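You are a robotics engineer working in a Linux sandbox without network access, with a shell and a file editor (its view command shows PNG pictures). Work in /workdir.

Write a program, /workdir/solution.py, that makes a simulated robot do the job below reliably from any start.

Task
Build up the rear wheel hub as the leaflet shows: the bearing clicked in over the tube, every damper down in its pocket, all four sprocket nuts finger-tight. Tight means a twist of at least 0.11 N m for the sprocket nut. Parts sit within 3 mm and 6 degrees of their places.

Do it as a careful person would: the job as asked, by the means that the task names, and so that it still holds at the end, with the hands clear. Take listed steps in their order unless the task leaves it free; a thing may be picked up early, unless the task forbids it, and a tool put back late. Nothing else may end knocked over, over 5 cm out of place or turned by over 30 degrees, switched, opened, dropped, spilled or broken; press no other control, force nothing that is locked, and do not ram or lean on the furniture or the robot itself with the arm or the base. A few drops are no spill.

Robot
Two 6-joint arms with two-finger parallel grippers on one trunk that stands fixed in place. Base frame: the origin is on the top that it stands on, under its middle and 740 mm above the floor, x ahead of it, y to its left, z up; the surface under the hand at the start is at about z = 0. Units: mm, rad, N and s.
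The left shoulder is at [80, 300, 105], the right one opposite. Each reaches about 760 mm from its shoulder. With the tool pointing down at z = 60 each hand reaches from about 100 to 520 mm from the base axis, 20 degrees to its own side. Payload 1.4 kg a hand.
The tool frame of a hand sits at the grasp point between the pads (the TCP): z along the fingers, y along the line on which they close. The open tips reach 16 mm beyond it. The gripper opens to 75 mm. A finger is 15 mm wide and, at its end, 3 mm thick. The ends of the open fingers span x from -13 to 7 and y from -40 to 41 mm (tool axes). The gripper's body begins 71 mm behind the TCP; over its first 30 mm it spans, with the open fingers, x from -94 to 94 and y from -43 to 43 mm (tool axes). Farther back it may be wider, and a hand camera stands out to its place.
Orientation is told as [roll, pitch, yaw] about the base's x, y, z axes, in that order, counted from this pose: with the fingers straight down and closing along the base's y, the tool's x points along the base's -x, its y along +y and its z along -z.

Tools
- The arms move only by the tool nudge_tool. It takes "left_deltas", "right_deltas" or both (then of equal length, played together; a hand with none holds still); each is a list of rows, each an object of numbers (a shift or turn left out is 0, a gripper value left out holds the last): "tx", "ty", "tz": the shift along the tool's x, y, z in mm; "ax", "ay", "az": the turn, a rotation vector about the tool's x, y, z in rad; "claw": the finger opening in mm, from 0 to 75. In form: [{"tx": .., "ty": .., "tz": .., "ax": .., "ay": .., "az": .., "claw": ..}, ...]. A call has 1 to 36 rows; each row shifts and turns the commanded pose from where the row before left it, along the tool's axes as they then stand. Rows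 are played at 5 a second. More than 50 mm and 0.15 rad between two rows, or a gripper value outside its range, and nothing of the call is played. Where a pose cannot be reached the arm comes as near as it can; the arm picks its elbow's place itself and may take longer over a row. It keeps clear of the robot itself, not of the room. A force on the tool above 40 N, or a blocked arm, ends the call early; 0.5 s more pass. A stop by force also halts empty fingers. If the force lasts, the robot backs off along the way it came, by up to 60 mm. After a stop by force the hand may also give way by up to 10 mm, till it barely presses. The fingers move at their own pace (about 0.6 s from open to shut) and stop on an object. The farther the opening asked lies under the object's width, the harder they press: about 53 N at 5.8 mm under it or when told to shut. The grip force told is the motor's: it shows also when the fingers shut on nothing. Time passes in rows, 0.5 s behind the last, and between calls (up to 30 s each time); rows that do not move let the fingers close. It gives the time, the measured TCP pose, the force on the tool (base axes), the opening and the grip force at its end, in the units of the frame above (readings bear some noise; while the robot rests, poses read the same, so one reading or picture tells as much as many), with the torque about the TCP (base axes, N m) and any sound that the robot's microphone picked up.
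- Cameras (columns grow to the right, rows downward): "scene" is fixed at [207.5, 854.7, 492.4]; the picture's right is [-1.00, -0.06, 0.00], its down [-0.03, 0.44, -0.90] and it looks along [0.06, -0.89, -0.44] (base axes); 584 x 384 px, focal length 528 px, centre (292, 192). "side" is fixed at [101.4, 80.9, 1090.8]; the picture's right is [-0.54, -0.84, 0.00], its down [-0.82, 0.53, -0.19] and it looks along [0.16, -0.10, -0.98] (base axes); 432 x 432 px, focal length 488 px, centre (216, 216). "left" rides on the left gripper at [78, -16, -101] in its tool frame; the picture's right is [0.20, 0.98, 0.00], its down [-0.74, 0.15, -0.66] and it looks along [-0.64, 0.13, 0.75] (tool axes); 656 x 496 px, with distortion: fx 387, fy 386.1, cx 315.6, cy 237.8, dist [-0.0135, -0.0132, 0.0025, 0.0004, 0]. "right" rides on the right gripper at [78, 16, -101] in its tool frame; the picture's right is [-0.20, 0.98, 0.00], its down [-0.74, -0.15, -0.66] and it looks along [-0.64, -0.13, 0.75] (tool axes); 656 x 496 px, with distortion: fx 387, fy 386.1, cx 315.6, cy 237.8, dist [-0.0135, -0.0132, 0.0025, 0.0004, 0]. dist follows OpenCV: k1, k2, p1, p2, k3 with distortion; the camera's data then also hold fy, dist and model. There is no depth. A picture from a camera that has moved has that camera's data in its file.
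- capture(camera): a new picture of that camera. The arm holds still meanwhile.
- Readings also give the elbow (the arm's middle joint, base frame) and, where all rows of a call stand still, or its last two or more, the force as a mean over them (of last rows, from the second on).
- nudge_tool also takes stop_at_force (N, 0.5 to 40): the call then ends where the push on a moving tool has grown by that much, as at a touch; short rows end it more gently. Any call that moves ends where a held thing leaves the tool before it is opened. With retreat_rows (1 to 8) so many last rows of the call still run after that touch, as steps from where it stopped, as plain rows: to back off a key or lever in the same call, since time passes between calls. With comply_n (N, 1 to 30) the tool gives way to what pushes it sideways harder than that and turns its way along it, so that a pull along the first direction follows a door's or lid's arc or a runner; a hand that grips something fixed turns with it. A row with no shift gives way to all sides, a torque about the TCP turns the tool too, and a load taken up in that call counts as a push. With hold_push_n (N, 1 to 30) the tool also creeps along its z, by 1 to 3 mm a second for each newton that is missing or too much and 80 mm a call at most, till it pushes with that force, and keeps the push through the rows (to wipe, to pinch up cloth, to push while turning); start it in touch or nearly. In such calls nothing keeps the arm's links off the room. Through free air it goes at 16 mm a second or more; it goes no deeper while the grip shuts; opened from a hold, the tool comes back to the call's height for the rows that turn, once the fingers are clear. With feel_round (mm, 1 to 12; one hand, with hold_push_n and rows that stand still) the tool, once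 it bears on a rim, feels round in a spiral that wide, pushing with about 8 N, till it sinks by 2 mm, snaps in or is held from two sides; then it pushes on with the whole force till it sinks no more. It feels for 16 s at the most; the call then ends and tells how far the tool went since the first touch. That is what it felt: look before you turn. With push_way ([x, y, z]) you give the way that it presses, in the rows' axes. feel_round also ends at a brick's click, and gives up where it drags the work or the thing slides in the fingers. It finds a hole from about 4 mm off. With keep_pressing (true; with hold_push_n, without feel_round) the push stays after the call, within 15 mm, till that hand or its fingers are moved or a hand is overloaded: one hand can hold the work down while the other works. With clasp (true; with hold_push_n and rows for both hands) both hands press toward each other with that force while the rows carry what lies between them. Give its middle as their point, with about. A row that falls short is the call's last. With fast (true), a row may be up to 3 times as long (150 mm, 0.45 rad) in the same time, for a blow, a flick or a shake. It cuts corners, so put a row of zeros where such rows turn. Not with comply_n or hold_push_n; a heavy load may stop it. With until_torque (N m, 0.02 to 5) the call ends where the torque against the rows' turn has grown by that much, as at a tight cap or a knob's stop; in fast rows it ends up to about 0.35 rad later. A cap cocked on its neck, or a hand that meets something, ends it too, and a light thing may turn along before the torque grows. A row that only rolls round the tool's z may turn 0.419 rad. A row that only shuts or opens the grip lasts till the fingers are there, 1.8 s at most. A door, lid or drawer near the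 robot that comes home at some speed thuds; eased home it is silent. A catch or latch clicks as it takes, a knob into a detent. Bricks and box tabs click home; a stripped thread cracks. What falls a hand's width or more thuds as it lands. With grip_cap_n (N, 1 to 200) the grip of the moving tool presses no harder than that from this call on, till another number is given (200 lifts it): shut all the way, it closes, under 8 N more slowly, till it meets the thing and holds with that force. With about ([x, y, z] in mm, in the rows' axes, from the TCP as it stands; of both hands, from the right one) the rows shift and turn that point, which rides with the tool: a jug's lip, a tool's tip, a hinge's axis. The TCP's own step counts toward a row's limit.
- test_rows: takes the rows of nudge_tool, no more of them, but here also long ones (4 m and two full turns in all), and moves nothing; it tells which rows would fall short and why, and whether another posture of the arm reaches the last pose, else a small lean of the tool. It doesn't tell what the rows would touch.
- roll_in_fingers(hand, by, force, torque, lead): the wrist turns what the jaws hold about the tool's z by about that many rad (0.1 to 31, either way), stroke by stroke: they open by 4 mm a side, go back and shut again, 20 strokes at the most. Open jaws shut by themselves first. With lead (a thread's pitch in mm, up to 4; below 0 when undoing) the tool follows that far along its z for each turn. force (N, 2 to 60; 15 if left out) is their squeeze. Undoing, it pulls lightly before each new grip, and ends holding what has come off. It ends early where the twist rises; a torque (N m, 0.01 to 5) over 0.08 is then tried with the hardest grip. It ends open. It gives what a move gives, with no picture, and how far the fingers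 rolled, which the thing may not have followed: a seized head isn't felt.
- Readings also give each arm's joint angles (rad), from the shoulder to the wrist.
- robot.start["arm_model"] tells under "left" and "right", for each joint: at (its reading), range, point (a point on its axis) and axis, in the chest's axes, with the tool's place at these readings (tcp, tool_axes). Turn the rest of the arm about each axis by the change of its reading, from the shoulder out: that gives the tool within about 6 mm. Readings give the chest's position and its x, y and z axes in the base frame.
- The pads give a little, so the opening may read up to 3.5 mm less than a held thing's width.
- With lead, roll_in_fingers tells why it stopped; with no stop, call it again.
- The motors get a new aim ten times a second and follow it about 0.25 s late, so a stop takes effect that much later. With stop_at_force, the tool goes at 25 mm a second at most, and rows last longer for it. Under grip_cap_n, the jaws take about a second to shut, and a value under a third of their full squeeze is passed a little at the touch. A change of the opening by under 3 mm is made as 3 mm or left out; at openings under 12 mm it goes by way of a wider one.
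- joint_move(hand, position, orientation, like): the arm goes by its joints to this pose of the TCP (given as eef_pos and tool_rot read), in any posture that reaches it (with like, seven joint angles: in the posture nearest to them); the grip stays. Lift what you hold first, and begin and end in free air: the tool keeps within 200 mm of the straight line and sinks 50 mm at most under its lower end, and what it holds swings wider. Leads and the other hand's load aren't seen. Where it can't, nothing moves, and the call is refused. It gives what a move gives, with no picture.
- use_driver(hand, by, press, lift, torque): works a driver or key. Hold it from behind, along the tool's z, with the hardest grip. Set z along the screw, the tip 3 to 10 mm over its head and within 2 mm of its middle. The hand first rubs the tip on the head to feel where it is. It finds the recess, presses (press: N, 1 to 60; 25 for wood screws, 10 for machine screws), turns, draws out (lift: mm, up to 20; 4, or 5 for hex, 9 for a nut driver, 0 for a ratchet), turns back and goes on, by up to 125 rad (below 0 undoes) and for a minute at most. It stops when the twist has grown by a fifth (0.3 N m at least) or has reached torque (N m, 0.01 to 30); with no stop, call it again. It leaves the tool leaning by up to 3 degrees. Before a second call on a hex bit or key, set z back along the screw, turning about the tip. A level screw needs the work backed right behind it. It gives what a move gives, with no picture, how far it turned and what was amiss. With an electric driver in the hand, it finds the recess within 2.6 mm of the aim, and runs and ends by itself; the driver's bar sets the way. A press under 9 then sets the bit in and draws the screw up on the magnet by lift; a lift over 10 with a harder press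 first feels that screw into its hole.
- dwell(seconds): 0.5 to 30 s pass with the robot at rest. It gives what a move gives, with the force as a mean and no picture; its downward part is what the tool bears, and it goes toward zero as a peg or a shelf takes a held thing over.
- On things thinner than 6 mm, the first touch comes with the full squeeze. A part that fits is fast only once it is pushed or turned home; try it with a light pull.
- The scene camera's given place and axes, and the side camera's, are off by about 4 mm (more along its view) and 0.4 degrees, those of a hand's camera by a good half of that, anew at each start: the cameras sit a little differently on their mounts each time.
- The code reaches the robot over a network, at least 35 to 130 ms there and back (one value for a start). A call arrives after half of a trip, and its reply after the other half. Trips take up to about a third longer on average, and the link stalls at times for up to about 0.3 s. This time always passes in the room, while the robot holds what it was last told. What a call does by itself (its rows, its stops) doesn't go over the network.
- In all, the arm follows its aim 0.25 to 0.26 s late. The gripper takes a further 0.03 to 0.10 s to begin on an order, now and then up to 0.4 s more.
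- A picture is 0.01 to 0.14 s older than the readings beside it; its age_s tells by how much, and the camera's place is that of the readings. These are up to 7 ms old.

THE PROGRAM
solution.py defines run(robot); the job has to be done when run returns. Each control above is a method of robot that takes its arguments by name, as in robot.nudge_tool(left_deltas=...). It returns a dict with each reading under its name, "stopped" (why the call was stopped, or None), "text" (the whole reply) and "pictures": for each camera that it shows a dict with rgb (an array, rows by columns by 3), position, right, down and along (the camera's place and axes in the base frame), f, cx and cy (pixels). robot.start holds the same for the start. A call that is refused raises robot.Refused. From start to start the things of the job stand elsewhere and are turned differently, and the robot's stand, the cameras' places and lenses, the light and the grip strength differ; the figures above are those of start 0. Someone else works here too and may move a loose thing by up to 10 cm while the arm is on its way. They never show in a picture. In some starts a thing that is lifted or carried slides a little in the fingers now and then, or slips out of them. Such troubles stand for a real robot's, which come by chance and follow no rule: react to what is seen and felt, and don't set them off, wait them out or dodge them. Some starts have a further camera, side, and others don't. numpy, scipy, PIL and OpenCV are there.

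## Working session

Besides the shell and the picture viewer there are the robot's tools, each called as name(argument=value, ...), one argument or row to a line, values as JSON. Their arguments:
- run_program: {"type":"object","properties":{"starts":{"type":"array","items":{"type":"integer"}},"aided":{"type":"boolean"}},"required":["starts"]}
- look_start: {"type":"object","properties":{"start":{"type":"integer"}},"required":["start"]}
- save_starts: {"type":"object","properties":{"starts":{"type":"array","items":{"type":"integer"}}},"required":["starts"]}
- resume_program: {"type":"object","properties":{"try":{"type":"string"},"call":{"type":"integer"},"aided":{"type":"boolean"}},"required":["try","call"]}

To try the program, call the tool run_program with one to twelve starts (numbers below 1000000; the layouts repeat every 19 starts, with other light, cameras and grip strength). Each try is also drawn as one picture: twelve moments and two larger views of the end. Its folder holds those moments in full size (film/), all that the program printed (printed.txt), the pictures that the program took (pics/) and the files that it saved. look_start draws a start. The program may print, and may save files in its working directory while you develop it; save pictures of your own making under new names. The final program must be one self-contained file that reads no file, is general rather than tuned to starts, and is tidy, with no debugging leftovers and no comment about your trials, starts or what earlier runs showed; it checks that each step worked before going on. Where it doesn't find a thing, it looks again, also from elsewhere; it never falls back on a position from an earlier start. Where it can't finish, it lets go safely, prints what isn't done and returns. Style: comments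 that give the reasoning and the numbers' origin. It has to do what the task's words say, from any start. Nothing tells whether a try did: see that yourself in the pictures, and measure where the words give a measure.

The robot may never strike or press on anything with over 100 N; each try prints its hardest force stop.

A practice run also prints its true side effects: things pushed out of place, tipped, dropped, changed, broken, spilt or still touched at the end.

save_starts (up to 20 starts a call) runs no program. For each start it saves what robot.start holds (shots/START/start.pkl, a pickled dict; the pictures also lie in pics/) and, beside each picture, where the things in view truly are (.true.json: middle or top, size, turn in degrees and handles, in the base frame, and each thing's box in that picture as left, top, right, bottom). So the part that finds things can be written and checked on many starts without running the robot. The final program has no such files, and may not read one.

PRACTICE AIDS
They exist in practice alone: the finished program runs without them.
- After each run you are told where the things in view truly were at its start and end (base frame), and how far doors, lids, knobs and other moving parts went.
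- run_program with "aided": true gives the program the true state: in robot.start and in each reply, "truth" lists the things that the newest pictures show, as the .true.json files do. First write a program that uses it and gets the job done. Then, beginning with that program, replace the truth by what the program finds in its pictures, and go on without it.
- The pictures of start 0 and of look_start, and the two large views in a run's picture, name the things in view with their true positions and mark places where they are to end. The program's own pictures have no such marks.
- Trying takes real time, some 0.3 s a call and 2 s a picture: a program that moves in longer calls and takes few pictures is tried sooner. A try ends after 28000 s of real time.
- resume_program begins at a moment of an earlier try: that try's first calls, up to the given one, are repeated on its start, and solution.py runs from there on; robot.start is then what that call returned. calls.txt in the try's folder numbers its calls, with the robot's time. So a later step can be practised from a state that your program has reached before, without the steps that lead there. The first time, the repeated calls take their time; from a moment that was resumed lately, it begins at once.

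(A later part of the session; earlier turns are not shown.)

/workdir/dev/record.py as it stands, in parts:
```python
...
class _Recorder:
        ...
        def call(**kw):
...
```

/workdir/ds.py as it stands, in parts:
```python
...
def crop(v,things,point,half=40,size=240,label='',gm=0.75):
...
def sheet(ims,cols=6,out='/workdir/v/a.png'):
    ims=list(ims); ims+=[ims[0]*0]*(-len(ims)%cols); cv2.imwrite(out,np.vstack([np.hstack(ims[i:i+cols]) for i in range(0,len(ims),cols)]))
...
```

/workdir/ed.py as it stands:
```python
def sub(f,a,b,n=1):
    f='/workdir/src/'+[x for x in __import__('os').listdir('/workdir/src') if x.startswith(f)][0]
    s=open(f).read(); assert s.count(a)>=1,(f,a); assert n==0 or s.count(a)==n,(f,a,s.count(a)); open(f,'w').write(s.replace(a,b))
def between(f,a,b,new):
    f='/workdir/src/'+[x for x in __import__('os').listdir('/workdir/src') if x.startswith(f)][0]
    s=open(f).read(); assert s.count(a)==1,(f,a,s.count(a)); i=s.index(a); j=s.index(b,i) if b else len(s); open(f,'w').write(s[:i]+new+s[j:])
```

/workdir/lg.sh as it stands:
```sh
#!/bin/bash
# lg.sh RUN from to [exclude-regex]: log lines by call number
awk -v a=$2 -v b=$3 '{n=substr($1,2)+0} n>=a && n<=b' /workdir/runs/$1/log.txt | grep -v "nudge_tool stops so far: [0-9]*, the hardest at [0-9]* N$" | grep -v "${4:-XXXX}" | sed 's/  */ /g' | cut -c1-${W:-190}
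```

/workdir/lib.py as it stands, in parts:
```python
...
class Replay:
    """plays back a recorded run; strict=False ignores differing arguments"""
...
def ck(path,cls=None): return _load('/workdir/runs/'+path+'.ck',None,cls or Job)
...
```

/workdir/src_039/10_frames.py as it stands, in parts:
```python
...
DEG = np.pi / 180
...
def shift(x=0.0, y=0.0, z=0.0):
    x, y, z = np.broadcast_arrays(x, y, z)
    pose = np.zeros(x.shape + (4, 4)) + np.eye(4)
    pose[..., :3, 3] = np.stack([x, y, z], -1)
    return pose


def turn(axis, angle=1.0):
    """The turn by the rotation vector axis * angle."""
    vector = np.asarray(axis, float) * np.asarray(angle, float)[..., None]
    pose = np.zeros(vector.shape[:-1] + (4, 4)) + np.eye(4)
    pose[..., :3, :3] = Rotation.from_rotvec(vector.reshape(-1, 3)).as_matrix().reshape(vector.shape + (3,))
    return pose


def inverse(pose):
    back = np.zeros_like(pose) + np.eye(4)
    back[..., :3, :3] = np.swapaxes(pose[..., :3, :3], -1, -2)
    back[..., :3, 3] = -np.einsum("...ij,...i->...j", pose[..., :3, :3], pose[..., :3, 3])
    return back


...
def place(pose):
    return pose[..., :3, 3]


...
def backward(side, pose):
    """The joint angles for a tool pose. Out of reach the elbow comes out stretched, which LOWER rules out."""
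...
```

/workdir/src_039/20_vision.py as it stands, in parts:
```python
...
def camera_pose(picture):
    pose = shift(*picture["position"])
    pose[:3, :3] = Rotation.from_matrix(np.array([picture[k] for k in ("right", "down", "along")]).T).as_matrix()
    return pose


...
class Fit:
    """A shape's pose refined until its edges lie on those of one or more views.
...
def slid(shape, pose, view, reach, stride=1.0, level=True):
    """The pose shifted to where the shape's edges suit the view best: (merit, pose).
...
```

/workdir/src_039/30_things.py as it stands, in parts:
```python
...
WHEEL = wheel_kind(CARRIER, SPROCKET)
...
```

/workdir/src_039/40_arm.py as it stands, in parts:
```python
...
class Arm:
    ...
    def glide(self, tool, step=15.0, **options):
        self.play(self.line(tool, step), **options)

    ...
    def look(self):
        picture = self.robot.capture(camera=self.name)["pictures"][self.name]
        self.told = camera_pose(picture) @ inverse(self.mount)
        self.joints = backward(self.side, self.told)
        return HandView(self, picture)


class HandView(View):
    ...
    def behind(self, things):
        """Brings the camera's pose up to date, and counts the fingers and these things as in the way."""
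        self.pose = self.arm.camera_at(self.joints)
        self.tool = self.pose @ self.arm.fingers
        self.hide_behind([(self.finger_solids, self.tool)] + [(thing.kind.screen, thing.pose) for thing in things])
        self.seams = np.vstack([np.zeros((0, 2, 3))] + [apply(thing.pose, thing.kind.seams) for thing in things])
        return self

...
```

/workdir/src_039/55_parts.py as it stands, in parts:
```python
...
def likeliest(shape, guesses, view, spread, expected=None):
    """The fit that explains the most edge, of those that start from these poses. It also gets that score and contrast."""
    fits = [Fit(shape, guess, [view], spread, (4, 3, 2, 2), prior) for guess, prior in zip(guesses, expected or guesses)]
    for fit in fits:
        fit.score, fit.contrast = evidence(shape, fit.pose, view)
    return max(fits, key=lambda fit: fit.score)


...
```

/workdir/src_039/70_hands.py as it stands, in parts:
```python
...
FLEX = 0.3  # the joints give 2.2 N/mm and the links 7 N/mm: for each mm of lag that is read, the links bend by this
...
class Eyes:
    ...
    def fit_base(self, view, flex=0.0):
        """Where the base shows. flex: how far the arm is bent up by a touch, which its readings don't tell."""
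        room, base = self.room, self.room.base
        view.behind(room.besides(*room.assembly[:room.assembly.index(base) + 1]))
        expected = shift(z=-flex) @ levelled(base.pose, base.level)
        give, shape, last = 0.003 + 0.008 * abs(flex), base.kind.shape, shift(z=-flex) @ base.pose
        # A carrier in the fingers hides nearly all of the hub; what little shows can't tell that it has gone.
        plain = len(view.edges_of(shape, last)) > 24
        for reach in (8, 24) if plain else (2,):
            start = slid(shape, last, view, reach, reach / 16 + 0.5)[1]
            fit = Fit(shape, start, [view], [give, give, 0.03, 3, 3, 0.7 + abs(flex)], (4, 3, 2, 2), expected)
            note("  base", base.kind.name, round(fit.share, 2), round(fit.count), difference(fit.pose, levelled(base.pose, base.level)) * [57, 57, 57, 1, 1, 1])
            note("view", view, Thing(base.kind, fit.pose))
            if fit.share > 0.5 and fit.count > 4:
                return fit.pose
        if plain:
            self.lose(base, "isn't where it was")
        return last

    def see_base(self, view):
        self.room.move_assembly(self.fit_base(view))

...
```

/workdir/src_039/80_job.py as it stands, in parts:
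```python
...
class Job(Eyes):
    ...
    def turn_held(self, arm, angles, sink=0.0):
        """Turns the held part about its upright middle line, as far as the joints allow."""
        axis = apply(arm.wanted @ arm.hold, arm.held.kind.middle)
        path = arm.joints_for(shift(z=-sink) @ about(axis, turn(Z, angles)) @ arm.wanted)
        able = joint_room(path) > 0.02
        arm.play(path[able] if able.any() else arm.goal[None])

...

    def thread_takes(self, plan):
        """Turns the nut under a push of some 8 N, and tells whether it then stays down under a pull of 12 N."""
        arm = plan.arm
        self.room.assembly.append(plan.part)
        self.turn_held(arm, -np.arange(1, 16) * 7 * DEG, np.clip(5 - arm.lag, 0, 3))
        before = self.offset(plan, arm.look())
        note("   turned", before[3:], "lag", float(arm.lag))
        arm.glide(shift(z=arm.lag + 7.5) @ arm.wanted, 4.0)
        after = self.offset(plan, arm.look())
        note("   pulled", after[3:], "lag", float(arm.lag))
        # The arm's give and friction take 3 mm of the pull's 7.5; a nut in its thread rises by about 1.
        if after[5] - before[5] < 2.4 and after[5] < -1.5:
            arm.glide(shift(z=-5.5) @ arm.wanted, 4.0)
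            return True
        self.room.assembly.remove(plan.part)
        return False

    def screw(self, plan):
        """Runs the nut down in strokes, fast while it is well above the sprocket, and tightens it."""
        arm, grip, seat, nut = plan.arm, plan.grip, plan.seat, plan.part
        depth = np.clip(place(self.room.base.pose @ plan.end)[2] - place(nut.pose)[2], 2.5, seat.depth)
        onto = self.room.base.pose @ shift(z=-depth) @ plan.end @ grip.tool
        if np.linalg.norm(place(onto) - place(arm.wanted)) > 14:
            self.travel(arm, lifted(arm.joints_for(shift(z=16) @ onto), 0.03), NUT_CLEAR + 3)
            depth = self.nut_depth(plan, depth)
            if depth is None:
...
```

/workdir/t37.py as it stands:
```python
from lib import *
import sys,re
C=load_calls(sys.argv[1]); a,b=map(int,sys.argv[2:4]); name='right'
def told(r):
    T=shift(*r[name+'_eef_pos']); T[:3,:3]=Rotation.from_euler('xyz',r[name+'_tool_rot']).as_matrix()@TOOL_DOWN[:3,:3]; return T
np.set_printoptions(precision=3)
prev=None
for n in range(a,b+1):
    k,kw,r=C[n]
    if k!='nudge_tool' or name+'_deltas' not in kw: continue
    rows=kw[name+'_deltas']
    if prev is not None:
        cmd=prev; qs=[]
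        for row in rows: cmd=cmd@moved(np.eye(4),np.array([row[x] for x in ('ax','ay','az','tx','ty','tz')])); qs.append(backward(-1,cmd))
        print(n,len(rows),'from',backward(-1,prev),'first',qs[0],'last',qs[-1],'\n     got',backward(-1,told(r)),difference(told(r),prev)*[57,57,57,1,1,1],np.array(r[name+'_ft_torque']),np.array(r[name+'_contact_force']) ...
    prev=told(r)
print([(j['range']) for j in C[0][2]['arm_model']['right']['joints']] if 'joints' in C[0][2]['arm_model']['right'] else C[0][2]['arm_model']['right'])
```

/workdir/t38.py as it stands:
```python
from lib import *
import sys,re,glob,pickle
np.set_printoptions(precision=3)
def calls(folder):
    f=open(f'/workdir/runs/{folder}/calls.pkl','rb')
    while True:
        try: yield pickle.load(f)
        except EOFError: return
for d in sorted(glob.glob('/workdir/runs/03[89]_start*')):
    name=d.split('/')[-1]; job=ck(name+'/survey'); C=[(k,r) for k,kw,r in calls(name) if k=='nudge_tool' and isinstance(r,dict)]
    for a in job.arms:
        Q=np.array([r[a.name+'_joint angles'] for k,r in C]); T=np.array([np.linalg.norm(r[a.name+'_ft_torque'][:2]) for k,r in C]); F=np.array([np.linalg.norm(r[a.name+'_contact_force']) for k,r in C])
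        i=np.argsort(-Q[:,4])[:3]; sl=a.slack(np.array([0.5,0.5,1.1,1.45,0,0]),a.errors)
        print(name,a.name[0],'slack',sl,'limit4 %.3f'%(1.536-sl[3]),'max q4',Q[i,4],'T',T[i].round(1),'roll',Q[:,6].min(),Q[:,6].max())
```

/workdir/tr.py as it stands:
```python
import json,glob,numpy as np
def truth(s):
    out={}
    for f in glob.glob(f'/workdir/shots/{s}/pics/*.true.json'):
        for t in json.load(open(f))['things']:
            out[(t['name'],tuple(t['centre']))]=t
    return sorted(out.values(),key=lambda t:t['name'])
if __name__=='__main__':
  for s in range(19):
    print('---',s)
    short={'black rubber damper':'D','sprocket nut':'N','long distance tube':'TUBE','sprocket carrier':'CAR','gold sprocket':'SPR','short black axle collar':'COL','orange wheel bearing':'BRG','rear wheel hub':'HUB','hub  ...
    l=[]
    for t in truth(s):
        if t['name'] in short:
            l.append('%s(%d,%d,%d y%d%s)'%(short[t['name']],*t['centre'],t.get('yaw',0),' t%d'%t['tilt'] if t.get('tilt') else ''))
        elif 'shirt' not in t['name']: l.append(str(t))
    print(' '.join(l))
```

```bash
cd /workdir && for r in runs/039_*; do echo == $r; grep -a "TROUBLE" $r/log.txt | cut -c1-150; done; cat src/55_parts.py | sed -n 60,135p
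```

```text
== runs/039_start119
[74 395s] TROUBLE the bearing isn't where it was
[428 1181s] TROUBLE stopped in row 8 (left hand): the held thing left the tool; the commanded pose is now the measured one
[574 1935s] TROUBLE the wheel isn't where it was
[655 2213s] TROUBLE the nut lies otherwise than it seemed
[673 2241s] TROUBLE the wheel isn't where it was
[748 2490s] TROUBLE the wheel isn't where it was
[823 2735s] TROUBLE the wheel isn't where it was
[905 2954s] TROUBLE stopped in row 20 (right hand): the force on the tool passed its limit at 40 N (the readings are from after the stop); the command
[921 2990s] TROUBLE the wheel isn't where it was
[996 3207s] TROUBLE the wheel isn't where it was
[1071 3428s] TROUBLE the wheel isn't where it was
[1162 3721s] TROUBLE the wheel isn't where it was
[1239 3979s] TROUBLE the wheel isn't where it was
[1314 4210s] TROUBLE the wheel isn't where it was
== runs/039_start120
[486 2001s] TROUBLE the nut isn't where it was
== runs/039_start121
[39 266s] TROUBLE the right hand has no clear way
[47 289s] TROUBLE stopped in row 3 (right hand): the force on the tool passed its limit at 59 N (the readings are from after the stop) (hand on the ro
[48 295s] TROUBLE the right hand has no clear way
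[395 1476s] TROUBLE the nut isn't where it was
[554 2457s] TROUBLE the wheel isn't where it was
[587 2535s] TROUBLE the nut lies otherwise than it seemed
== runs/039_start124
[86 397s] TROUBLE the bearing has tipped in the fingers
[95 419s] TROUBLE the bearing has tipped in the fingers
[106 455s] TROUBLE the bearing has tipped in the fingers
[153 549s] TROUBLE the damper wasn't between the fingers
[498 1794s] TROUBLE the right hand can't get there
[604 2283s] TROUBLE the nut lies otherwise than it seemed
[710 2774s] TROUBLE the collar has tipped in the fingers
== runs/039_start125
[207 673s] TROUBLE the damper lies otherwise than it seemed
[287 834s] TROUBLE stopped in row 6 (left hand): the held thing left the tool; the commanded pose is now the measured one
[316 913s] TROUBLE the left hand has no clear way
[325 927s] TROUBLE the fingers didn't close on the nut as they should
[338 947s] TROUBLE the fingers didn't close on the nut as they should
[352 966s] TROUBLE stopped in row 5 (left hand): the held thing left the tool; the commanded pose is now the measured one
[502 1942s] TROUBLE the nut isn't where it was
[586 2405s] TROUBLE the nut isn't where it was
[595 2427s] TROUBLE the nut isn't where it was
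[609 2462s] TROUBLE the nut isn't where it was
[659 2554s] TROUBLE the nut isn't where it was
[688 2616s] TROUBLE the nut isn't where it was
[752 2759s] TROUBLE the nut isn't where it was
[797 2845s] TROUBLE the nut isn't where it was
[834 2920s] TROUBLE the nut isn't where it was
[868 3011s] TROUBLE the nut isn't where it was
== runs/039_start126
[517 2193s] TROUBLE the fingers didn't close on the nut as they should
== runs/039_start128
[111 507s] TROUBLE the bearing doesn't go in
[325 965s] TROUBLE stopped in row 6 (left hand): the held thing left the tool; the commanded pose is now the measured one
[428 1512s] TROUBLE the fingers didn't close on the nut as they should
[524 1988s] TROUBLE the wheel isn't where it was
[525 1992s] TROUBLE the right hand can't get there
[537 2012s] TROUBLE the right hand can't get there
[538 2013s] TROUBLE the right hand can't get there
[539 2014s] TROUBLE the right hand can't get there
[540 2015s] TROUBLE the right hand can't get there
[541 2015s] TROUBLE the right hand can't get there
[542 2016s] TROUBLE the right hand can't get there
[543 2017s] TROUBLE the right hand can't get there
[544 2017s] TROUBLE the right hand can't get there
[545 2018s] TROUBLE the right hand can't get there
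[546 2019s] TROUBLE the right hand can't get there
[547 2020s] TROUBLE the right hand can't get there
[548 2021s] TROUBLE the right hand can't get there
[549 2022s] TROUBLE the right hand can't get there
== runs/039_start129
== runs/039_start130
[97 479s] TROUBLE stopped in row 5 (right hand): the held thing left the tool; the commanded pose is now the measured one
== runs/039_start132
[200 662s] TROUBLE the damper lies otherwise than it seemed
[204 674s] TROUBLE the damper lies otherwise than it seemed
[208 688s] TROUBLE the damper lies otherwise than it seemed
[227 746s] TROUBLE the left hand has no clear way
[228 749s] TROUBLE the left hand has no clear way
[535 2240s] TROUBLE there is no room to turn the nut
    slope = view.contrast(pixels[:, None] + normals[:, None] * np.array([-2.0, 0.0, 2.0])[:, None], normals, polar)
    # A soft slope, as of a shadow or a stain, is no edge.
    sharp = np.maximum(slope[:, 1] - 0.8 * np.minimum(slope[:, 0], slope[:, 2]), 0)
    shown = sharp / (sharp + 1.2 * view.faint)
    apart = np.linalg.norm(pixels[:, None] - pixels, axis=2)
    lengths = 8 / np.maximum(1 - apart / 8, 0).sum(1)
    score = float(lengths @ (shown - edges[:, 9]))
    return score, score / lengths.sum() + PLAIN


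def tones_of(kind, pose, view):
    """The colours on a thing, and those around it."""
    eye = apply(inverse(pose), place(view.pose))
    across = unit(np.cross(kind.middle - eye, [0.3, 0.2, 1]))
    steps = np.linspace(-1, 1, 15) * (kind.radius + 9)
    grid = kind.middle + steps[:, None, None] * across + steps[:, None] * unit(np.cross(across, kind.middle - eye))
    grid = grid.reshape(-1, 3)
    colours = view.sample(view.tone, view.pixels(apply(pose, grid))[None])[0]
    shown = view.shows(apply(pose, grid))
    on, near = (covers(kind.bulk, eye, grid, grown, True) for grown in (-1.0, 4.0))
    return colours[on & shown], colours[~near & shown]


def looks_like(kind, pose, view):
    on, around = tones_of(kind, pose, view)
    if len(on) < 4 or len(around) < 10:
        return False
    brightness = on.mean(1) / np.percentile(around.mean(1), 60)
    orange = (on[:, 0] > 1.2 * on[:, 1]) & (on[:, 1] > 1.15 * on[:, 2])
    if kind.shape.dark:
        return np.percentile(brightness, 75) < 0.92 and orange.mean() < 0.05
    return orange.mean() > 0.08 if kind is BEARING else orange.mean() < 0.05 and np.percentile(brightness, 90) > 0.7


def likeliest(shape, guesses, view, spread, expected=None):
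    """The fit that explains the most edge, of those that start from these poses. It also gets that score and contrast."""
    fits = [Fit(shape, guess, [view], spread, (4, 3, 2, 2), prior) for guess, prior in zip(guesses, expected or guesses)]
    for fit in fits:
        fit.score, fit.contrast = evidence(shape, fit.pose, view)
    return max(fits, key=lambda fit: fit.score)


def propped(kind, pose, board):
    """A part that leans has its foot on the table and its underside on the board's edge, which is known to 1.5 mm.

    Returns the function that tells a pose's misfits in that, or None if the part is nowhere near such a pose.
    """
    rim = apply(board.pose, BOARD_RIM[:, :3])
    rim = rim[np.argsort(np.linalg.norm(rim - apply(pose, kind.middle), axis=1))[:60]]

    def misfits(pose):
        local = apply(inverse(pose), rim)
        return np.array([apply(pose, kind.points)[:, 2].min() / 0.7, min(solid.distance(local).min() for solid in kind.bulk) / 1.5])

    return misfits if np.abs(misfits(pose)).max() < 25 else None


class Sighting(Thing):
    """A guess, fitted to some views and weighed. The first view is the one in which it was spotted."""

    def __init__(self, kind, pose, flat, views, board):
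        spread, ties = ([0.01, 0.01, 0.2, 10, 10, 0.7], None) if flat else ([0.2, 0.2, 0.2, 10, 10, 8], propped(kind, pose, board))
        roll = np.r_[0.3 * (kind is NUT) * pose[:3, 2], 0, 0, 0]
        spread = np.diag(np.square(spread)) + np.outer(roll, roll)
        super().__init__(kind, Fit(kind.shape, pose, views, spread, (4, 3, 2, 2), ties=ties).pose, flat)
        self.witnesses = len(views)
        # The calibration leaves the views up to a millimetre at odds.
        poses = [Fit(kind.shape, self.pose, [view], [0.005] * 3 + [0.5] * 3, (2,)).pose if views[1:] else self.pose for view in views]
        scores, contrasts = zip(*(evidence(kind.shape, pose, view) for pose, view in zip(poses, views)))
        self.score, self.contrast = np.mean(scores), np.mean([contrast for contrast in contrasts if contrast] or [0])
        # The score counts pixels; as millimetres of edge it can be held against the part's size.
        scale = np.mean([view.scale(self.middle) for view in views])
        self.sure = self.contrast > 0.55 and self.score > LEAST_EDGE[kind] * scale and looks_like(kind, self.pose, views[0])


def clear_views(views, point, radius):
```

```bash
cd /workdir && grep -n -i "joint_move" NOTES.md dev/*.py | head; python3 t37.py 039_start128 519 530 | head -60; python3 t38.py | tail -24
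```

```text
520 2 from [ 0.861  0.625  0.957  1.318 -0.02  -0.398] first [ 0.861  0.625  0.957  1.318 -0.02  -0.398] last [ 0.861  0.625  0.957  1.318 -0.02  -0.398] 
     got [ 0.858  0.618  0.967  1.346 -0.016 -0.397] [-1.173  1.268 -0.11  -5.2   -7.     0.1  ] [0.02 0.02 0.06] [-2.4 -2.  -1.7] 
522 11 from [ 0.858  0.618  0.967  1.346 -0.016 -0.397] first [ 0.849  0.602  1.     1.328 -0.014 -0.389] last [0.905 0.592 1.017 1.513 0.169 2.019] 
     got [0.908 0.596 1.009 1.443 0.156 1.993] [ -5.354 -16.629 137.806  21.3    16.8     0.   ] [ 0.81 -0.72  0.03] [-2.4 -1.8  0.4] 
523 12 from [0.908 0.596 1.009 1.443 0.156 1.993] first [0.911 0.61  0.986 1.401 0.168 1.616] last [ 0.834  0.585  1.031  1.437 -0.094 -2.023] 
     got [ 0.833  0.581  1.036  1.444 -0.066 -2.007] [ -7.254 -16.94  124.795  -9.4     1.5     0.7  ] [-0.12  0.19  0.06] [ 7.2 10.   2.4] 
525 2 from [ 0.833  0.581  1.036  1.444 -0.066 -2.007] first [ 0.833  0.581  1.036  1.444 -0.066 -2.007] last [ 0.833  0.581  1.036  1.444 -0.066 -2.007] 
     got [ 0.831  0.582  1.036  1.438 -0.064 -2.008] [ 0.35  -0.102 -0.166  1.3    1.1    0.   ] [ 0.08 -0.04 -0.01] [-2.3 -2.1 -1.7] row 1: the arm can't take that pose from this posture; short by 0.0 mm and 0.07 rad)
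right joints allow a turn about the tool's z of: [0.0, -0.524]
chest position: [-0.1, -0.1, 105.0]
chest axes: [[1.0, 0.0, 0.0], [0.0, 1.0, 0.0], [0.0, 0.0, 1.0]]
526 4 from [ 0.831  0.582  1.036  1.438 -0.064 -2.008] first [ 0.833  0.589  0.999  1.467 -0.064 -2.01 ] last [ 0.834  0.562  0.961  1.497 -0.064 -2.011] 
     got [ 0.827  0.482  1.096  1.444 -0.066 -2.003] [  1.251  -1.396   0.027  -9.7   -14.1    24.4  ] [ 0.05 -0.02 -0.03] [ 0.1 -0.6 -1.5] 
528 14 from [ 0.827  0.482  1.096  1.444 -0.066 -2.003] first [ 0.827  0.482  1.096  1.444 -0.066 -2.003] last [-0.458 -0.56   1.911  1.398  0.037  0.102] 
     got [-0.457 -0.553  1.895  1.411  0.03   0.103] [ -21.488  -10.093   45.245 -132.5   -408.4     46.3  ] [ 0.   -0.01 -0.01] [0.5 0.  1.6] 
{'at': [0.00332, 0.43337, 0.0, 1.27165, 1.4289, 1.56818, 0.00541], 'range': [[-2.58309, 3.01942], [-1.53589, 2.05949], [0.0, 0.0], [0.03491, 3.05433], [-1.53589, 1.53589], [0.03491, 3.10669], [-2.05949, 2.05949]], 'point': [[60.0, -300.0, -40.9], [80.0, -299.9, 0.0], [80.0, -299.9, 0.0], [190.9, -299.5, 239.6], [441.7, -298.7, 266.3], [481.8, -298.6, 192.6], [442.5, -298.7, 157.0]], 'axis': [[0.0, 0.0, 1.0], [-0.0033, 1.0, 0.0], [0.0, 0.0, 0.0], [-0.0033, 1.0, 0.0], [-0.0033, 1.0, 0.0], [-1.0, -0.0033, -0.0077], [0.0077, 0.0026, -1.0]], 'slides': [False, False, False, False, False, False, False], 'tcp': [399.5, -298.2, 25.7], 'tool_axes': [[-1.0, 0.0022, -0.0077], [0.0022, 1.0, 0.0026], [0.0077, 0.0026, -1.0]]}
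038_start86 r slack [ 0.014 -0.001  0.015 -0.027 -0.017 -0.019] limit4 1.563 max q4 [1.461 1.442 1.431] T [0. 0. 0.] roll -1.927 1.88
038_start86 l slack [ 0.014  0.008  0.013  0.034 -0.039  0.115] limit4 1.502 max q4 [1.503 1.436 1.422] T [0.  0.  0.1] roll -2.025 2.018
038_start94 r slack [ 0.001  0.006  0.005 -0.036 -0.014 -0.002] limit4 1.572 max q4 [1.508 1.506 1.504] T [0.  0.1 0.1] roll -1.943 1.916
038_start94 l slack [-0.003  0.006  0.007 -0.068 -0.024 -0.02 ] limit4 1.604 max q4 [1.499 1.492 1.492] T [0.  0.2 0.1] roll -2.009 2.002
039_start119 r slack [ 0.023  0.01   0.015  0.016 -0.06   0.087] limit4 1.520 max q4 [1.513 1.503 1.499] T [0. 0. 0.] roll -1.936 1.936
039_start119 l slack [-0.008  0.01   0.01   0.004  0.012  0.034] limit4 1.532 max q4 [1.489 1.485 1.482] T [0. 0. 0.] roll -1.979 2.023
039_start120 r slack [-0.012  0.001  0.006  0.034 -0.039 -0.003] limit4 1.502 max q4 [1.52  1.518 1.517] T [0.3 0.1 0.1] roll -2.002 2.019
039_start120 l slack [-0.025  0.003 -0.012 -0.06  -0.022  0.019] limit4 1.596 max q4 [1.504 1.501 1.496] T [0.  0.2 0.1] roll -2.004 2.014
039_start121 r slack [-0.017  0.018 -0.001  0.059  0.059 -0.032] limit4 1.477 max q4 [1.501 1.499 1.499] T [1.4 0.  0.1] roll -2.018 2.0
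039_start121 l slack [-0.005  0.006  0.011 -0.017 -0.028 -0.009] limit4 1.553 max q4 [1.461 1.456 1.443] T [0.1 0.  0.1] roll -2.028 2.011
039_start124 r slack [ 0.014  0.001  0.011 -0.024 -0.017 -0.021] limit4 1.560 max q4 [1.41  1.408 1.407] T [0.  0.  0.1] roll -1.925 1.873
039_start124 l slack [ 0.016  0.009  0.01   0.038 -0.04   0.117] limit4 1.498 max q4 [1.424 1.417 1.412] T [0.1 0.  0. ] roll -2.018 2.009
039_start125 r slack [-0.003  0.003 -0.002  0.041 -0.012  0.026] limit4 1.495 max q4 [1.518 1.515 1.515] T [0.1 0.1 0.1] roll -2.021 2.007
039_start125 l slack [-0.02   0.003  0.006 -0.019  0.042  0.01 ] limit4 1.555 max q4 [1.491 1.475 1.468] T [0.  0.  0.1] roll -2.016 2.023
039_start126 r slack [ 0.023  0.002 -0.005 -0.049 -0.01  -0.024] limit4 1.585 max q4 [1.518 1.517 1.51 ] T [0.1 0.2 0. ] roll -1.922 1.876
039_start126 l slack [ 0.003  0.005  0.007  0.044  0.052 -0.101] limit4 1.492 max q4 [1.497 1.492 1.487] T [0.1 0.2 0. ] roll -1.995 2.026
039_start128 r slack [-0.022  0.013  0.016  0.092 -0.03  -0.003] limit4 1.444 max q4 [1.447 1.445 1.445] T [0.6 0.7 0.1] roll -2.021 2.016
039_start128 l slack [-0.041  0.011  0.028 -0.082  0.054  0.002] limit4 1.618 max q4 [1.452 1.445 1.443] T [0. 0. 0.] roll -1.986 2.023
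039_start129 r slack [ 0.008  0.012 -0.003  0.06   0.002 -0.047] limit4 1.476 max q4 [1.494 1.487 1.487] T [0.1 0.  0.2] roll -2.025 2.018
039_start129 l slack [-0.008  0.021  0.001  0.054  0.036  0.034] limit4 1.482 max q4 [1.426 1.417 1.415] T [0. 0. 0.] roll -1.927 1.876
039_start130 r slack [ 0.008  0.014  0.004 -0.006 -0.026  0.015] limit4 1.542 max q4 [1.463 1.457 1.429] T [0.  0.  0.1] roll -2.025 2.011
039_start130 l slack [ 0.004  0.012  0.     0.012 -0.025  0.012] limit4 1.524 max q4 [1.482 1.482 1.48 ] T [0.1 0.  0.1] roll -2.014 1.993
039_start132 r slack [-0.002  0.     0.002 -0.033 -0.009 -0.002] limit4 1.569 max q4 [1.531 1.52  1.518] T [0.1 0.2 0.2] roll -1.93 1.871
039_start132 l slack [-0.002  0.006 -0.    -0.061 -0.026 -0.021] limit4 1.597 max q4 [1.517 1.511 1.503] T [0.  0.1 0.3] roll -2.054 1.995
```

```bash
cd /workdir && cat > e1.py <<'EOF'
from ed import *
between('80','''    def thread_takes(self, plan):''','''    def screw(self, plan):''','''    def thread_takes(self, plan):
        """Turns the nut under a push of some 8 N, and tells whether it then stays on its stud under a pull of 12 N."""
        arm = plan.arm
        self.room.assembly.append(plan.part)
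        self.turn_held(arm, -np.arange(1, 16) * 7 * DEG, np.clip(5 - arm.lag, 0, 3))
        view = arm.look()
        before = inverse(view.tool) @ self.fit_base(view, FLEX * arm.lag)
        arm.glide(shift(z=arm.lag + 7.5) @ arm.wanted, 4.0)
        view = arm.look().behind([plan.part])
        # The carrier only lies in the hub, so a nut in its thread may lift it at that side.
        guesses = [view.tool @ before, slid(WHEEL.shape, self.room.base.pose, view, 24, 2.0)[1]]
        after = inverse(view.tool) @ likeliest(WHEEL.shape, guesses, view, [0.02, 0.02, 0.03, 3, 3, 3]).pose
        parted = np.linalg.norm(place(after @ plan.end) - place(before @ plan.end))
        note("   pulled", float(parted), "lag", float(arm.lag))
        # The thread's play and the pads give under 1 mm. A free hand moves by 3 mm or more, the rest is lost in the arm.
        if parted < 1.7:
            arm.glide(shift(z=-5.5) @ arm.wanted, 4.0)
            return True
        self.room.assembly.remove(plan.part)
        return False

''')
sub('70','''        for reach in (8, 24) if plain else (2,):
            start = slid(shape, last, view, reach, reach / 16 + 0.5)[1]
            fit = Fit(shape, start, [view], [give, give, 0.03, 3, 3, 0.7 + abs(flex)], (4, 3, 2, 2), expected)
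''','''        # Where it isn't as last seen, the hand may have shoved it, turned it or tipped it.
        for reach, yaws, tip in [(8, [0], 0), (24, range(-12, 13, 3), 0.02)] if plain else [(2, [0], 0)]:
            starts = [slid(shape, last @ turn(Z, yaw * DEG), view, reach, reach / 16 + 0.5) for yaw in yaws]
            spread = [give + tip, give + tip, 0.03 + 3 * tip, 3, 3, 0.7 + abs(flex) + 50 * tip]
            fit = Fit(shape, max(starts, key=lambda start: start[0])[1], [view], spread, (4, 3, 2, 2), expected)
''')
EOF
python3 e1.py; cat > t41.py <<'EOF'
# fit_base on given calls: RUN ck call...
from ds import *
import sys,lib
name=sys.argv[1]; R=Replay(name); job=ck(name+'/'+sys.argv[2]); arms={x.name:x for x in job.arms}
np.set_printoptions(legacy='1.25',precision=1)
ims=[]
def note(*a):
    if a[0]=='view': ims.append(crop(a[1],a[2:],place(a[1].tool),60,400))
    else: print(*a)
lib.note=note
def view(n):
    _,kw,r=R.calls[n]; arm=arms[kw['camera']]; p=r['pictures'][arm.name]; arm.bias=np.zeros(3)
    arm.opening=next(c[2][arm.name+'_gripper_width'] for c in R.calls[n::-1] if c[0]=='nudge_tool'); arm.joints=backward(arm.side,camera_pose(p)@inverse(arm.mount)); return HandView(arm,p)
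for n in sys.argv[3:]:
    print(n)
    try: job.see_base(view(int(n)))
    except Trouble as t: print(t)
sheet(ims,4)
EOF
grep -a checkpoint runs/039_start128/log.txt runs/039_start121/log.txt runs/039_start119/log.txt | tail -40 | grep "left[1-5]$"; python3 t41.py 039_start128 left3 521 524;  python3 t41.py 039_start119 left4 558 560 564 566 568 570 572 574; python3 t41.py 039_start121 left3 549 553 554;
```

```text
runs/039_start128/log.txt:[351 1016s] checkpoint left5
runs/039_start128/log.txt:[418 1491s] checkpoint left4
runs/039_start128/log.txt:[491 1873s] checkpoint left3
runs/039_start121/log.txt:[319 915s] checkpoint left5
runs/039_start121/log.txt:[392 1470s] checkpoint left4
runs/039_start121/log.txt:[478 1954s] checkpoint left3
runs/039_start121/log.txt:[582 2524s] checkpoint left2
runs/039_start121/log.txt:[666 2997s] checkpoint left1
runs/039_start119/log.txt:[461 1277s] checkpoint left5
runs/039_start119/log.txt:[523 1685s] checkpoint left4
521
  base wheel 0.67 115 [-0.1 -0.1  0.2  0.1 -0.   0.6]
524
  base wheel 0.17 28 [-0.  -0.   0.1  2.8 -0.4 -0.3]
  base wheel 0.64 112 [-0.5 -0.6  4.5  4.8  0.4  1.4]
558
  base wheel 0.38 31 [ 0.   0.  -0.9  2.4  3.9  1.2]
  base wheel 0.69 57 [-1.2  1.1  0.3  0.9  1.7  4.1]
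560
  base wheel 0.16 29 [-0.  -0.  -1.2 -1.8 -1.6  0.3]
  base wheel 0.66 120 [-1.1 -0.   0.3 -3.8 -3.3  0.7]
564
  base wheel 0.64 115 [-0.1 -0.  -0.2 -1.7  2.7  0.6]
566
  base wheel 0.65 117 [-0.1 -0.  -0.1 -0.5  0.9  0.4]
568
  base wheel 0.66 119 [-0.1 -0.   0.2 -0.7  1.7  0.4]
570
  base wheel 0.65 116 [-0.1 -0.  -0.3 -1.1  0.2  0.5]
572
  base wheel 0.66 117 [-0.1  0.  -1.2 -1.7  0.2  0.5]
574
  base wheel 0.63 111 [-0.1 -0.  -2.1 -2.5  0.3  0.7]
549
  base wheel 0.78 64 [-0.  -0.   1.7 -2.2 -0.6  1.1]
553
  base wheel 0.76 57 [-0.   0.  -1.6  0.3  0.8  1.2]
554
  base wheel 0.77 57 [-0.   0.  -0.1 -0.   0.   1.2]
```

```bash
cd /workdir && python3 t41.py 039_start121 left3 546 554; W=220 ./lg.sh 039_start132 470 560 "at \[\|test_rows\|base " | head -70; W=250 ./lg.sh 039_start124 470 520 "at \[\|base " | head -60
```

```text
546
  base wheel 0.51 69 [-0.  -0.   0.5 -2.   0.9  0.7]
554
  base wheel 0.77 57 [-0.   0.  -0.5  0.1 -0.8  1.2]
[471 1795s] PLAN nut [150. 60. 6.] 0 left lean -12 cost 5.98 True [-32. 32. 48.]
[474 1799s] see nut (97, 0.88, True, array([ -0.5 , -0.09, -28.43, 3.11, -2.97, -0.24]), 'z', -0.2434360242680592)
[477 1801s] see nut (81, 0.81, True, array([-0.19, 0.39, -0.07, -0.84, 0.49, 0.66]), 'z', 0.4139526277367829)
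[482 1808s] took nut 13.6 [ 0.11 0.3 -0.09 -0.63 -0.21 0.75]
[484 1812s] held nut 0.75 57 0.74 [-0.06 -0.98 0.73 -0.7 0.32 -0.15] 13.6
[484 1812s] onward True 4.76 [-32. 32. 48.] 0
[487 1821s] held nut 0.67 49 0.69 [ 0.22 0.73 -0.18 0.11 -0.05 0.05] 13.6
[489 1825s] held nut 0.67 46 0.67 [ 0.22 0.05 -0.9 -0.08 -0.07 0.03] 13.6
[489 1825s] trim [-0.79 1.09 -0.14]
[491 1831s] held nut 0.71 62 0.77 [ 0.11 -0.3 0.23 -0.19 0. 0.07] 13.6
[491 1831s] stands [ 0.14 -0.69 -0.31 1.52 0.44 -6.06] lag 1.93 [4.8, -1.8, 8.1]
[493 1844s] turned [ 1.12 -1.81 -6.71] lag 4.1
[495 1850s] pulled [ 0.77 -1.14 -6.04] lag -3.59
[498 1857s] nut depth 4.92 guess 6.95 0.7 0.77 22.7 0.06
[500 1875s] stroke 135 63 True 12.5 0.07
[501 1877s] nut depth 5.96 guess 5.61 0.47 0.71 12.5 0.07
[503 1898s] stroke 198 3 True 12.5 -0.01
[504 1900s] nut depth 6.6 guess 6.65 0.48 0.71 12.5 -0.01
[506 1922s] stroke 201 0 True 13.6 -0.01
[507 1925s] nut depth 7.5 guess 7.29 0.5 0.71 13.6 -0.01
[509 1948s] stroke 204 3 True 13.6 0.05
[510 1951s] nut depth 8.47 guess 8.21 0.38 0.73 13.6 0.05
[512 1974s] stroke 207 0 True 12.5 0.01
[513 1976s] nut depth 8.92 guess 9.19 0.41 0.72 12.5 0.01
[515 1997s] stroke 207 0 True 15.2 0.05
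[516 1999s] nut depth 9.55 guess 9.64 0.6 0.77 15.2 0.05
[518 2023s] stroke 207 0 True 12.5 0.02
[519 2025s] nut depth 9.99 guess 10.27 0.36 0.69 12.5 0.02
[521 2056s] stroke 210 3 True 13.9 0.02
[522 2058s] nut depth 11.29 guess 10.73 0.45 0.66 13.9 0.02
[524 2085s] stroke 213 3 True 12.5 0.09
[525 2087s] nut depth 12.27 guess 12.04 0.4 0.69 12.5 0.09
[527 2215s] > nudge_tool stopped in row 33 (left hand): the torque grew by the amount asked; the commanded pose is now the measured one
[530 2225s] tighten 0.12 free 0.07 along 0.15 13.6
[532 2231s] tighten 0.23 free 0.07 along 0.39 13.6
[534 2238s] tighten 0.26 free 0.07 along 0.65 13.6
[535 2240s] nut depth 12.85 guess 13.03 0.46 0.74 13.6 0.26
[535 2240s] TROUBLE there is no room to turn the nut
[540 2252s] nut depth 12.26 guess 12.2 0.75 0.77 26.6 0.01
[544 2256s] nut depth 12.43 guess 12.26 0.63 0.76 26.6 0.0
[546 2268s] > nudge_tool stopped in row 6 (left hand): the torque grew by the amount asked; the commanded pose is now the measured one
[549 2277s] tighten 0.07 free 0.04 along -0.5 11.9
[551 2285s] tighten 0.25 free 0.04 along 1.3 11.9
[553 2294s] tighten 0.37 free 0.04 along 1.7 12.1
[554 2296s] nut depth 12.51 guess 11.2 0.62 0.72 12.1 0.37
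[557 2302s] checkpoint left2
[557 2302s] PLAN nut [471. -98. 19.] 0 right lean -20 cost 8.36 True [32. 32. 48.]
[470 1642s] nut depth 11.2 guess 11.16 0.72 0.84 12.6 0.02
[472 1671s] stroke 243 0 True 12.6 0.04
[473 1673s] nut depth 11.98 guess 12.05 0.76 0.83 12.6 0.04
[475 1725s] > nudge_tool stopped in row 26 (left hand): the torque grew by the amount asked; the commanded pose is now the measured one
[478 1733s] tighten 0.2 free 0.04 along 0.49 12.2
[480 1740s] tighten 0.26 free 0.04 along 1.38 12.2
[482 1748s] tighten 0.25 free 0.04 along 1.46 12.2
[484 1754s] tighten 0.27 free 0.04 along 1.57 12.2
[485 1757s] nut depth 12.76 guess 11.2 0.71 0.87 12.2 0.27
[488 1764s] checkpoint left3
[488 1771s] PLAN nut [ 202. -212. 8.] 99 right lean -78 cost 16.95 False [150. 60. 10.]
[493 1790s] board 0.94 26 [ 0.26 0.86 -0. ]
[493 1790s] see nut (64, 0.81, True, array([-0.33, 0.35, 2.81, -0.85, 0.45, 0.45]), 'z', 9.28559983971621)
[498 1794s] > nudge_tool right hand out of reach, approached as far as the arm can: row 1 (row 1: the arm would meet the robot's body; short by 5.0 mm and 0.0 rad)
[498 1794s] TROUBLE the right hand can't get there
[499 1803s] PLAN nut [ 201. -212. 8.] 99 left lean 78 cost 17.71 False [250. 0. 22.]
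[505 1821s] board 0.92 34 [-3.02 0.29 -0. ]
[505 1821s] see nut (49, 0.68, True, array([-0.74, -0.01, 1. , 0.97, 0.16, -0.43]), 'z', 8.856654127922322)
[510 1826s] took nut 12.2 [ 0.03 -0.2 -0.08 -0.28 -0.95 0.74]
[512 1830s] wide 0.46 14 0.49 -> 0.47 24 0.56
[512 1830s] held nut 0.46 14 0.49 [-0.06 0.37 -0.56 -2.15 -0.19 -0.1 ] 12.2
[512 1831s] onward False inf [250. 0. 22.] 29
[518 1850s] PLAN nut [250. 0. 18.] 0 left lean 0 cost 2.46 True [-32. 32. 48.]
```

```bash
cd /workdir && W=330 ./lg.sh 039_start121 30 60 | head -40; grep -a -h "robot's body\|on the robot\|robot itself" runs/0*/log.txt | cut -c1-260 | sed 's/^\[[0-9]* [0-9]*s\] *//' | sort | uniq -c | sort -rn | head -30; ls runs/039_start121 | grep -v "^o0" | head -30
```

```text
[32 59s] fingers 0.79
[32 130s] first sightings [('carrier', 'r', 0.86), ('hub', 'r', 0.86), ('hub', 'r', 0.86), ('carrier', 'r', 0.89), ('sprocket', 'l', 0.82), ('carrier', 'l', 0.8), ('sprocket', 'l', 0.8), ('hub', 'l', 0.8), ('hub', 'l', 0.8), ('sprocket', 'l', 0.82), ('carrier', 'l', 0.86), ('carrier', 'l', 0.85), ('sprocket', 'l', 0.8)]
[32 140s] sightings 32 misfit 0.9 2.6
[32 145s] sightings 32 misfit 1.3 2.9
[32 149s] sightings 32 misfit 1.6 3.4
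[32 174s] at [ 196. -264. 12.] 3 5 collar 0 [ 196. -261. 13.] 36 0.73 True
[32 178s] at [ 302. -328. 12.] 3 5 damper 0 [ 299. -335. 23.] 117 0.85 True
[32 183s] at [ 292. -208. 12.] 3 5 damper 0 [ 291. -206. 22.] 132 0.85 True
[32 189s] at [462. 4. 12.] 3 5 damper 0 [455. 3. 24.] 109 0.81 True
[32 192s] at [188. -30. 12.] 3 4 bearing 20 [193. -19. 12.] 101 0.79 True
[32 203s] at [ 190. -158. 12.] 3 5 tube 90 [ 177. -160. 9.] 52 0.75 True
[32 209s] at [ 456. -306. 12.] 3 5 damper 0 [ 473. -294. 22.] 115 0.77 True
[32 212s] at [ 300. -136. 12.] 3 5 nut 0 [ 299. -137. 18.] 24 0.76 True
[32 215s] at [ 344. -258. 12.] 3 5 nut 0 [ 343. -258. 17.] 23 0.77 True
[32 218s] at [418. -72. 12.] 3 5 nut 0 [416. -71. 19.] 22 0.75 True
[32 220s] at [ 98. -36. 12.] 2 5 nut 0 [ 97. -37. 7.] 25 0.77 True
[32 220s] [('stand', array([ 29., 0., 350.]), 0), ('hub', array([310., 9., 49.]), 0), ('carrier', array([277., 170., 33.]), 0), ('sprocket', array([391., 281., 29.]), 0), ('board', array([345., 9., 6.]), 0), ('mat', array([310., 9., 13.]), 0), ('bars', array([391., 281., 18.]), 0), ('surroundings', array([345., 9., 400.]), 0), (
[32 220s] checkpoint survey
[32 237s] PLAN tube [ 177. -160. 9.] 90 right lean -54 cost 6.2 False [ 370. -140. 34.]
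[33 261s] > test_rows right hand would fall short: row 19, 20 (row 19: the arm would meet the robot's body; short by 12.0 mm and 0.07 rad; no clear posture reaches the last pose from here; it does with the tool turned by [-0.157, 0.192, -0.105] rad about the base axes)
[34 262s] > test_rows right hand would fall short: row 32, 33 (row 32: the arm would meet the robot's body; short by 8.0 mm and 0.087 rad; no clear posture reaches the last pose from here; it does with the tool turned by [-0.157, 0.192, -0.105] rad about the base axes)
[35 263s] > test_rows right hand would fall short: row 31, 32 (row 31: the arm would meet the robot's body; short by 13.0 mm and 0.087 rad; no clear posture reaches the last pose from here; it does with the tool turned by [-0.157, 0.192, -0.105] rad about the base axes)
[36 264s] > test_rows right hand would fall short: row 31, 32 (row 31: the arm would meet the robot's body; short by 11.0 mm and 0.122 rad; no clear posture reaches the last pose from here; it does with the tool turned by [-0.157, 0.192, -0.105] rad about the base axes)
[37 265s] > test_rows right hand would fall short: row 32, 33 (row 32: the arm would meet the robot's body; short by 12.0 mm and 0.07 rad; no clear posture reaches the last pose from here; it does with the tool turned by [-0.157, 0.192, -0.105] rad about the base axes)
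[38 265s] > test_rows right hand would fall short: row 19, 20 (row 19: the arm would meet the robot's body; short by 10.0 mm and 0.087 rad; no clear posture reaches the last pose from here; it does with the tool turned by [-0.157, 0.192, -0.105] rad about the base axes)
[39 266s] > test_rows right hand would fall short: row 27, 28 (row 27: the arm would meet the robot's body; short by 9.0 mm and 0.07 rad; no clear posture reaches the last pose from here; it does with the tool turned by [-0.157, 0.192, -0.105] rad about the base axes)
[39 266s] TROUBLE the right hand has no clear way
[39 269s] PLAN tube [ 177. -160. 9.] 89 right lean -66 cost 8.8 False [ 370. -140. 35.]
[42 283s] board 0.86 29 [-3.01 -1.11 -0. ]
[42 284s] see tube (111, 0.8, True, array([-0. , 0.13, -0.36, -0.22, -0.93, 1.34]), 'z', 10.239053206598575)
[47 289s] > nudge_tool stopped in row 3 (right hand): the force on the tool passed its limit at 59 N (the readings are from after the stop) (hand on the robot's body); the commanded pose is now the measured one
[47 289s] TROUBLE stopped in row 3 (right hand): the force on the tool passed its limit at 59 N (the readings are from after the stop) (hand on the robot's body); the commanded pose is now the measured one
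[48 294s] PLAN tube [ 177. -161. 10.] 89 right lean 42 cost 6.35 False [ 370. -140. 34.]
[48 295s] TROUBLE the right hand has no clear way
[49 304s] PLAN tube [ 177. -161. 10.] 89 right lean 54 cost 8.25 False [ 370. -140. 35.]
[53 322s] board 0.66 21 [-9.94 0.34 -0.01]
[53 322s] see tube (80, 0.67, True, array([-0.01, -0.99, -0.28, -4.61, 1.96, 0.72]), 'z', 10.959944987658291)
[59 332s] took tube 17.0 [-0.31 0.23 0.04 -0.56 0.13 0.31]
      3 > test_rows right hand would fall short: row 8, 9 (row 8: the arm would meet the robot's body; short by 5.0 mm and 0.052 rad; no clear posture reaches the last pose from here; it does with the tool turned by [-0.209, 0.07, -0.14] rad about the b
      3 > test_rows right hand would fall short: row 23, 24 (row 23: the arm would meet the robot's body; short by 11.0 mm and 0.105 rad; no clear posture reaches the last pose from here; it does with the tool turned by [-0.087, 0.227, -0.105] rad about
      2 > test_rows right hand would fall short: row 5, 6 (row 5: the arm would meet the robot's body; short by 4.0 mm and 0.035 rad; no clear posture reaches the last pose from here; it does with the tool turned by [-0.209, 0.07, -0.14] rad about the b
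      2 > test_rows right hand would fall short: row 5 (row 5: the arm would meet the robot's body; short by 12.0 mm and 0.122 rad; no clear posture reaches the last pose from here; it does with the tool turned by [-0.209, 0.07, -0.14] rad about the bas
      2 > test_rows right hand would fall short: row 34 (row 34: the arm would meet the robot's body; short by 5.0 mm and 0.052 rad; no clear posture reaches the last pose from here; it does with the tool turned by [-0.227, 0.07, -0.122] rad about the b
      2 > test_rows right hand would fall short: row 24 (row 24: the arm would meet the robot's body; short by 5.0 mm and 0.052 rad; no clear posture reaches the last pose from here; it does with the tool turned by [-0.227, 0.07, -0.122] rad about the b
      2 > test_rows right hand would fall short: row 24 (row 24: the arm would meet the robot's body; short by 5.0 mm and 0.035 rad; no clear posture reaches the last pose from here; it does with the tool turned by [-0.227, 0.07, -0.122] rad about the b
      2 > test_rows right hand would fall short: row 22, 23 (row 22: the arm would meet the robot's body; short by 11.0 mm and 0.105 rad; no clear posture reaches the last pose from here; it does with the tool turned by [-0.087, 0.227, -0.105] rad about
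      1 TROUBLE stopped in row 3 (right hand): the force on the tool passed its limit at 59 N (the readings are from after the stop) (hand on the robot's body); the commanded pose is now the measured one
      1 > test_rows right hand would fall short: row 9, 10 (row 9: the arm would meet the robot's body; short by 5.0 mm and 0.017 rad; no clear posture reaches the last pose from here; it does with the tool turned by [-0.209, 0.07, -0.14] rad about the 
      1 > test_rows right hand would fall short: row 6, 7 (row 6: the arm would meet the robot's body; short by 4.0 mm and 0.035 rad; no clear posture reaches the last pose from here; it does with the tool turned by [-0.209, 0.07, -0.14] rad about the b
      1 > test_rows right hand would fall short: row 6 (row 6: the arm would meet the robot's body; short by 11.0 mm and 0.105 rad; no clear posture reaches the last pose from here; it does with the tool turned by [-0.209, 0.07, -0.14] rad about the bas
      1 > test_rows right hand would fall short: row 5, 6 (row 5: the arm would meet the robot's body; short by 3.0 mm and 0.017 rad; no clear posture reaches the last pose from here; it does with the tool turned by [-0.209, 0.07, -0.14] rad about the b
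      1 > test_rows right hand would fall short: row 5 (row 5: the arm would meet the robot's body; short by 9.0 mm and 0.087 rad; no clear posture reaches the last pose from here; it does with the tool turned by [-0.209, 0.07, -0.14] rad about the base
      1 > test_rows right hand would fall short: row 33 (row 33: the arm would meet the robot's body; short by 5.0 mm and 0.052 rad; no clear posture reaches the last pose from here; it does with the tool turned by [-0.227, 0.07, -0.122] rad about the b
      1 > test_rows right hand would fall short: row 33 (row 33: the arm would meet the robot's body; short by 4.0 mm and 0.035 rad; no clear posture reaches the last pose from here; it does with the tool turned by [-0.227, 0.07, -0.122] rad about the b
      1 > test_rows right hand would fall short: row 32, 33 (row 32: the arm would meet the robot's body; short by 8.0 mm and 0.087 rad; no clear posture reaches the last pose from here; it does with the tool turned by [-0.157, 0.192, -0.105] rad about t
      1 > test_rows right hand would fall short: row 32, 33 (row 32: the arm would meet the robot's body; short by 17.0 mm and 0.087 rad; no clear posture reaches the last pose from here; it does with the tool turned by [-0.157, 0.192, -0.105] rad about 
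      1 > test_rows right hand would fall short: row 32, 33 (row 32: the arm would meet the robot's body; short by 12.0 mm and 0.14 rad; no clear posture reaches the last pose from here; it does with the tool turned by [-0.157, 0.192, -0.105] rad about t
      1 > test_rows right hand would fall short: row 32, 33 (row 32: the arm would meet the robot's body; short by 12.0 mm and 0.07 rad; no clear posture reaches the last pose from here; it does with the tool turned by [-0.157, 0.192, -0.105] rad about t
      1 > test_rows right hand would fall short: row 32 (row 32: the arm would meet the robot's body; short by 5.0 mm and 0.052 rad; no clear posture reaches the last pose from here; it does with the tool turned by [-0.227, 0.07, -0.122] rad about the b
      1 > test_rows right hand would fall short: row 31, 32, 33 (row 31: the arm would meet the robot's body; short by 3.0 mm and 0.052 rad; no clear posture reaches the last pose from here; it does with the tool turned by [-0.087, 0.227, -0.105] rad ab
      1 > test_rows right hand would fall short: row 31, 32 (row 31: the arm would meet the robot's body; short by 15.0 mm and 0.105 rad; no clear posture reaches the last pose from here; it does with the tool turned by [-0.157, 0.192, -0.105] rad about 
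      1 > test_rows right hand would fall short: row 31, 32 (row 31: the arm would meet the robot's body; short by 13.0 mm and 0.14 rad; no clear posture reaches the last pose from here; it does with the tool turned by [-0.157, 0.192, -0.105] rad about t
      1 > test_rows right hand would fall short: row 31, 32 (row 31: the arm would meet the robot's body; short by 13.0 mm and 0.087 rad; no clear posture reaches the last pose from here; it does with the tool turned by [-0.157, 0.192, -0.105] rad about 
      1 > test_rows right hand would fall short: row 31, 32 (row 31: the arm would meet the robot's body; short by 11.0 mm and 0.122 rad; no clear posture reaches the last pose from here; it does with the tool turned by [-0.157, 0.192, -0.105] rad about 
      1 > test_rows right hand would fall short: row 31, 32 (row 31: the arm would meet the robot's body; short by 10.0 mm and 0.105 rad; no clear posture reaches the last pose from here; it does with the tool turned by [-0.087, 0.227, -0.105] rad about
      1 > test_rows right hand would fall short: row 31 (row 31: the arm would meet the robot's body; short by 5.0 mm and 0.052 rad; no clear posture reaches the last pose from here; it does with the tool turned by [-0.227, 0.07, -0.122] rad about the b
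      1 > test_rows right hand would fall short: row 30 (row 30: the arm would meet the robot's body; short by 4.0 mm and 0.035 rad; no clear posture reaches the last pose from here; it does with the tool turned by [-0.227, 0.07, -0.122] rad about the b
      1 > test_rows right hand would fall short: row 3 (row 3: the arm would meet the robot's body; short by 7.0 mm and 0.105 rad; no clear posture reaches the last pose from here; it does with the tool turned by [-0.209, 0.07, -0.14] rad about the base
calls.pkl
calls.txt
film
film.png
left0.ck
left1.ck
left10.ck
left11.ck
left12.ck
left2.ck
left3.ck
left4.ck
left5.ck
left6.ck
left7.ck
left8.ck
left9.ck
log.txt
pics
printed.txt
solution.py
survey.ck
```

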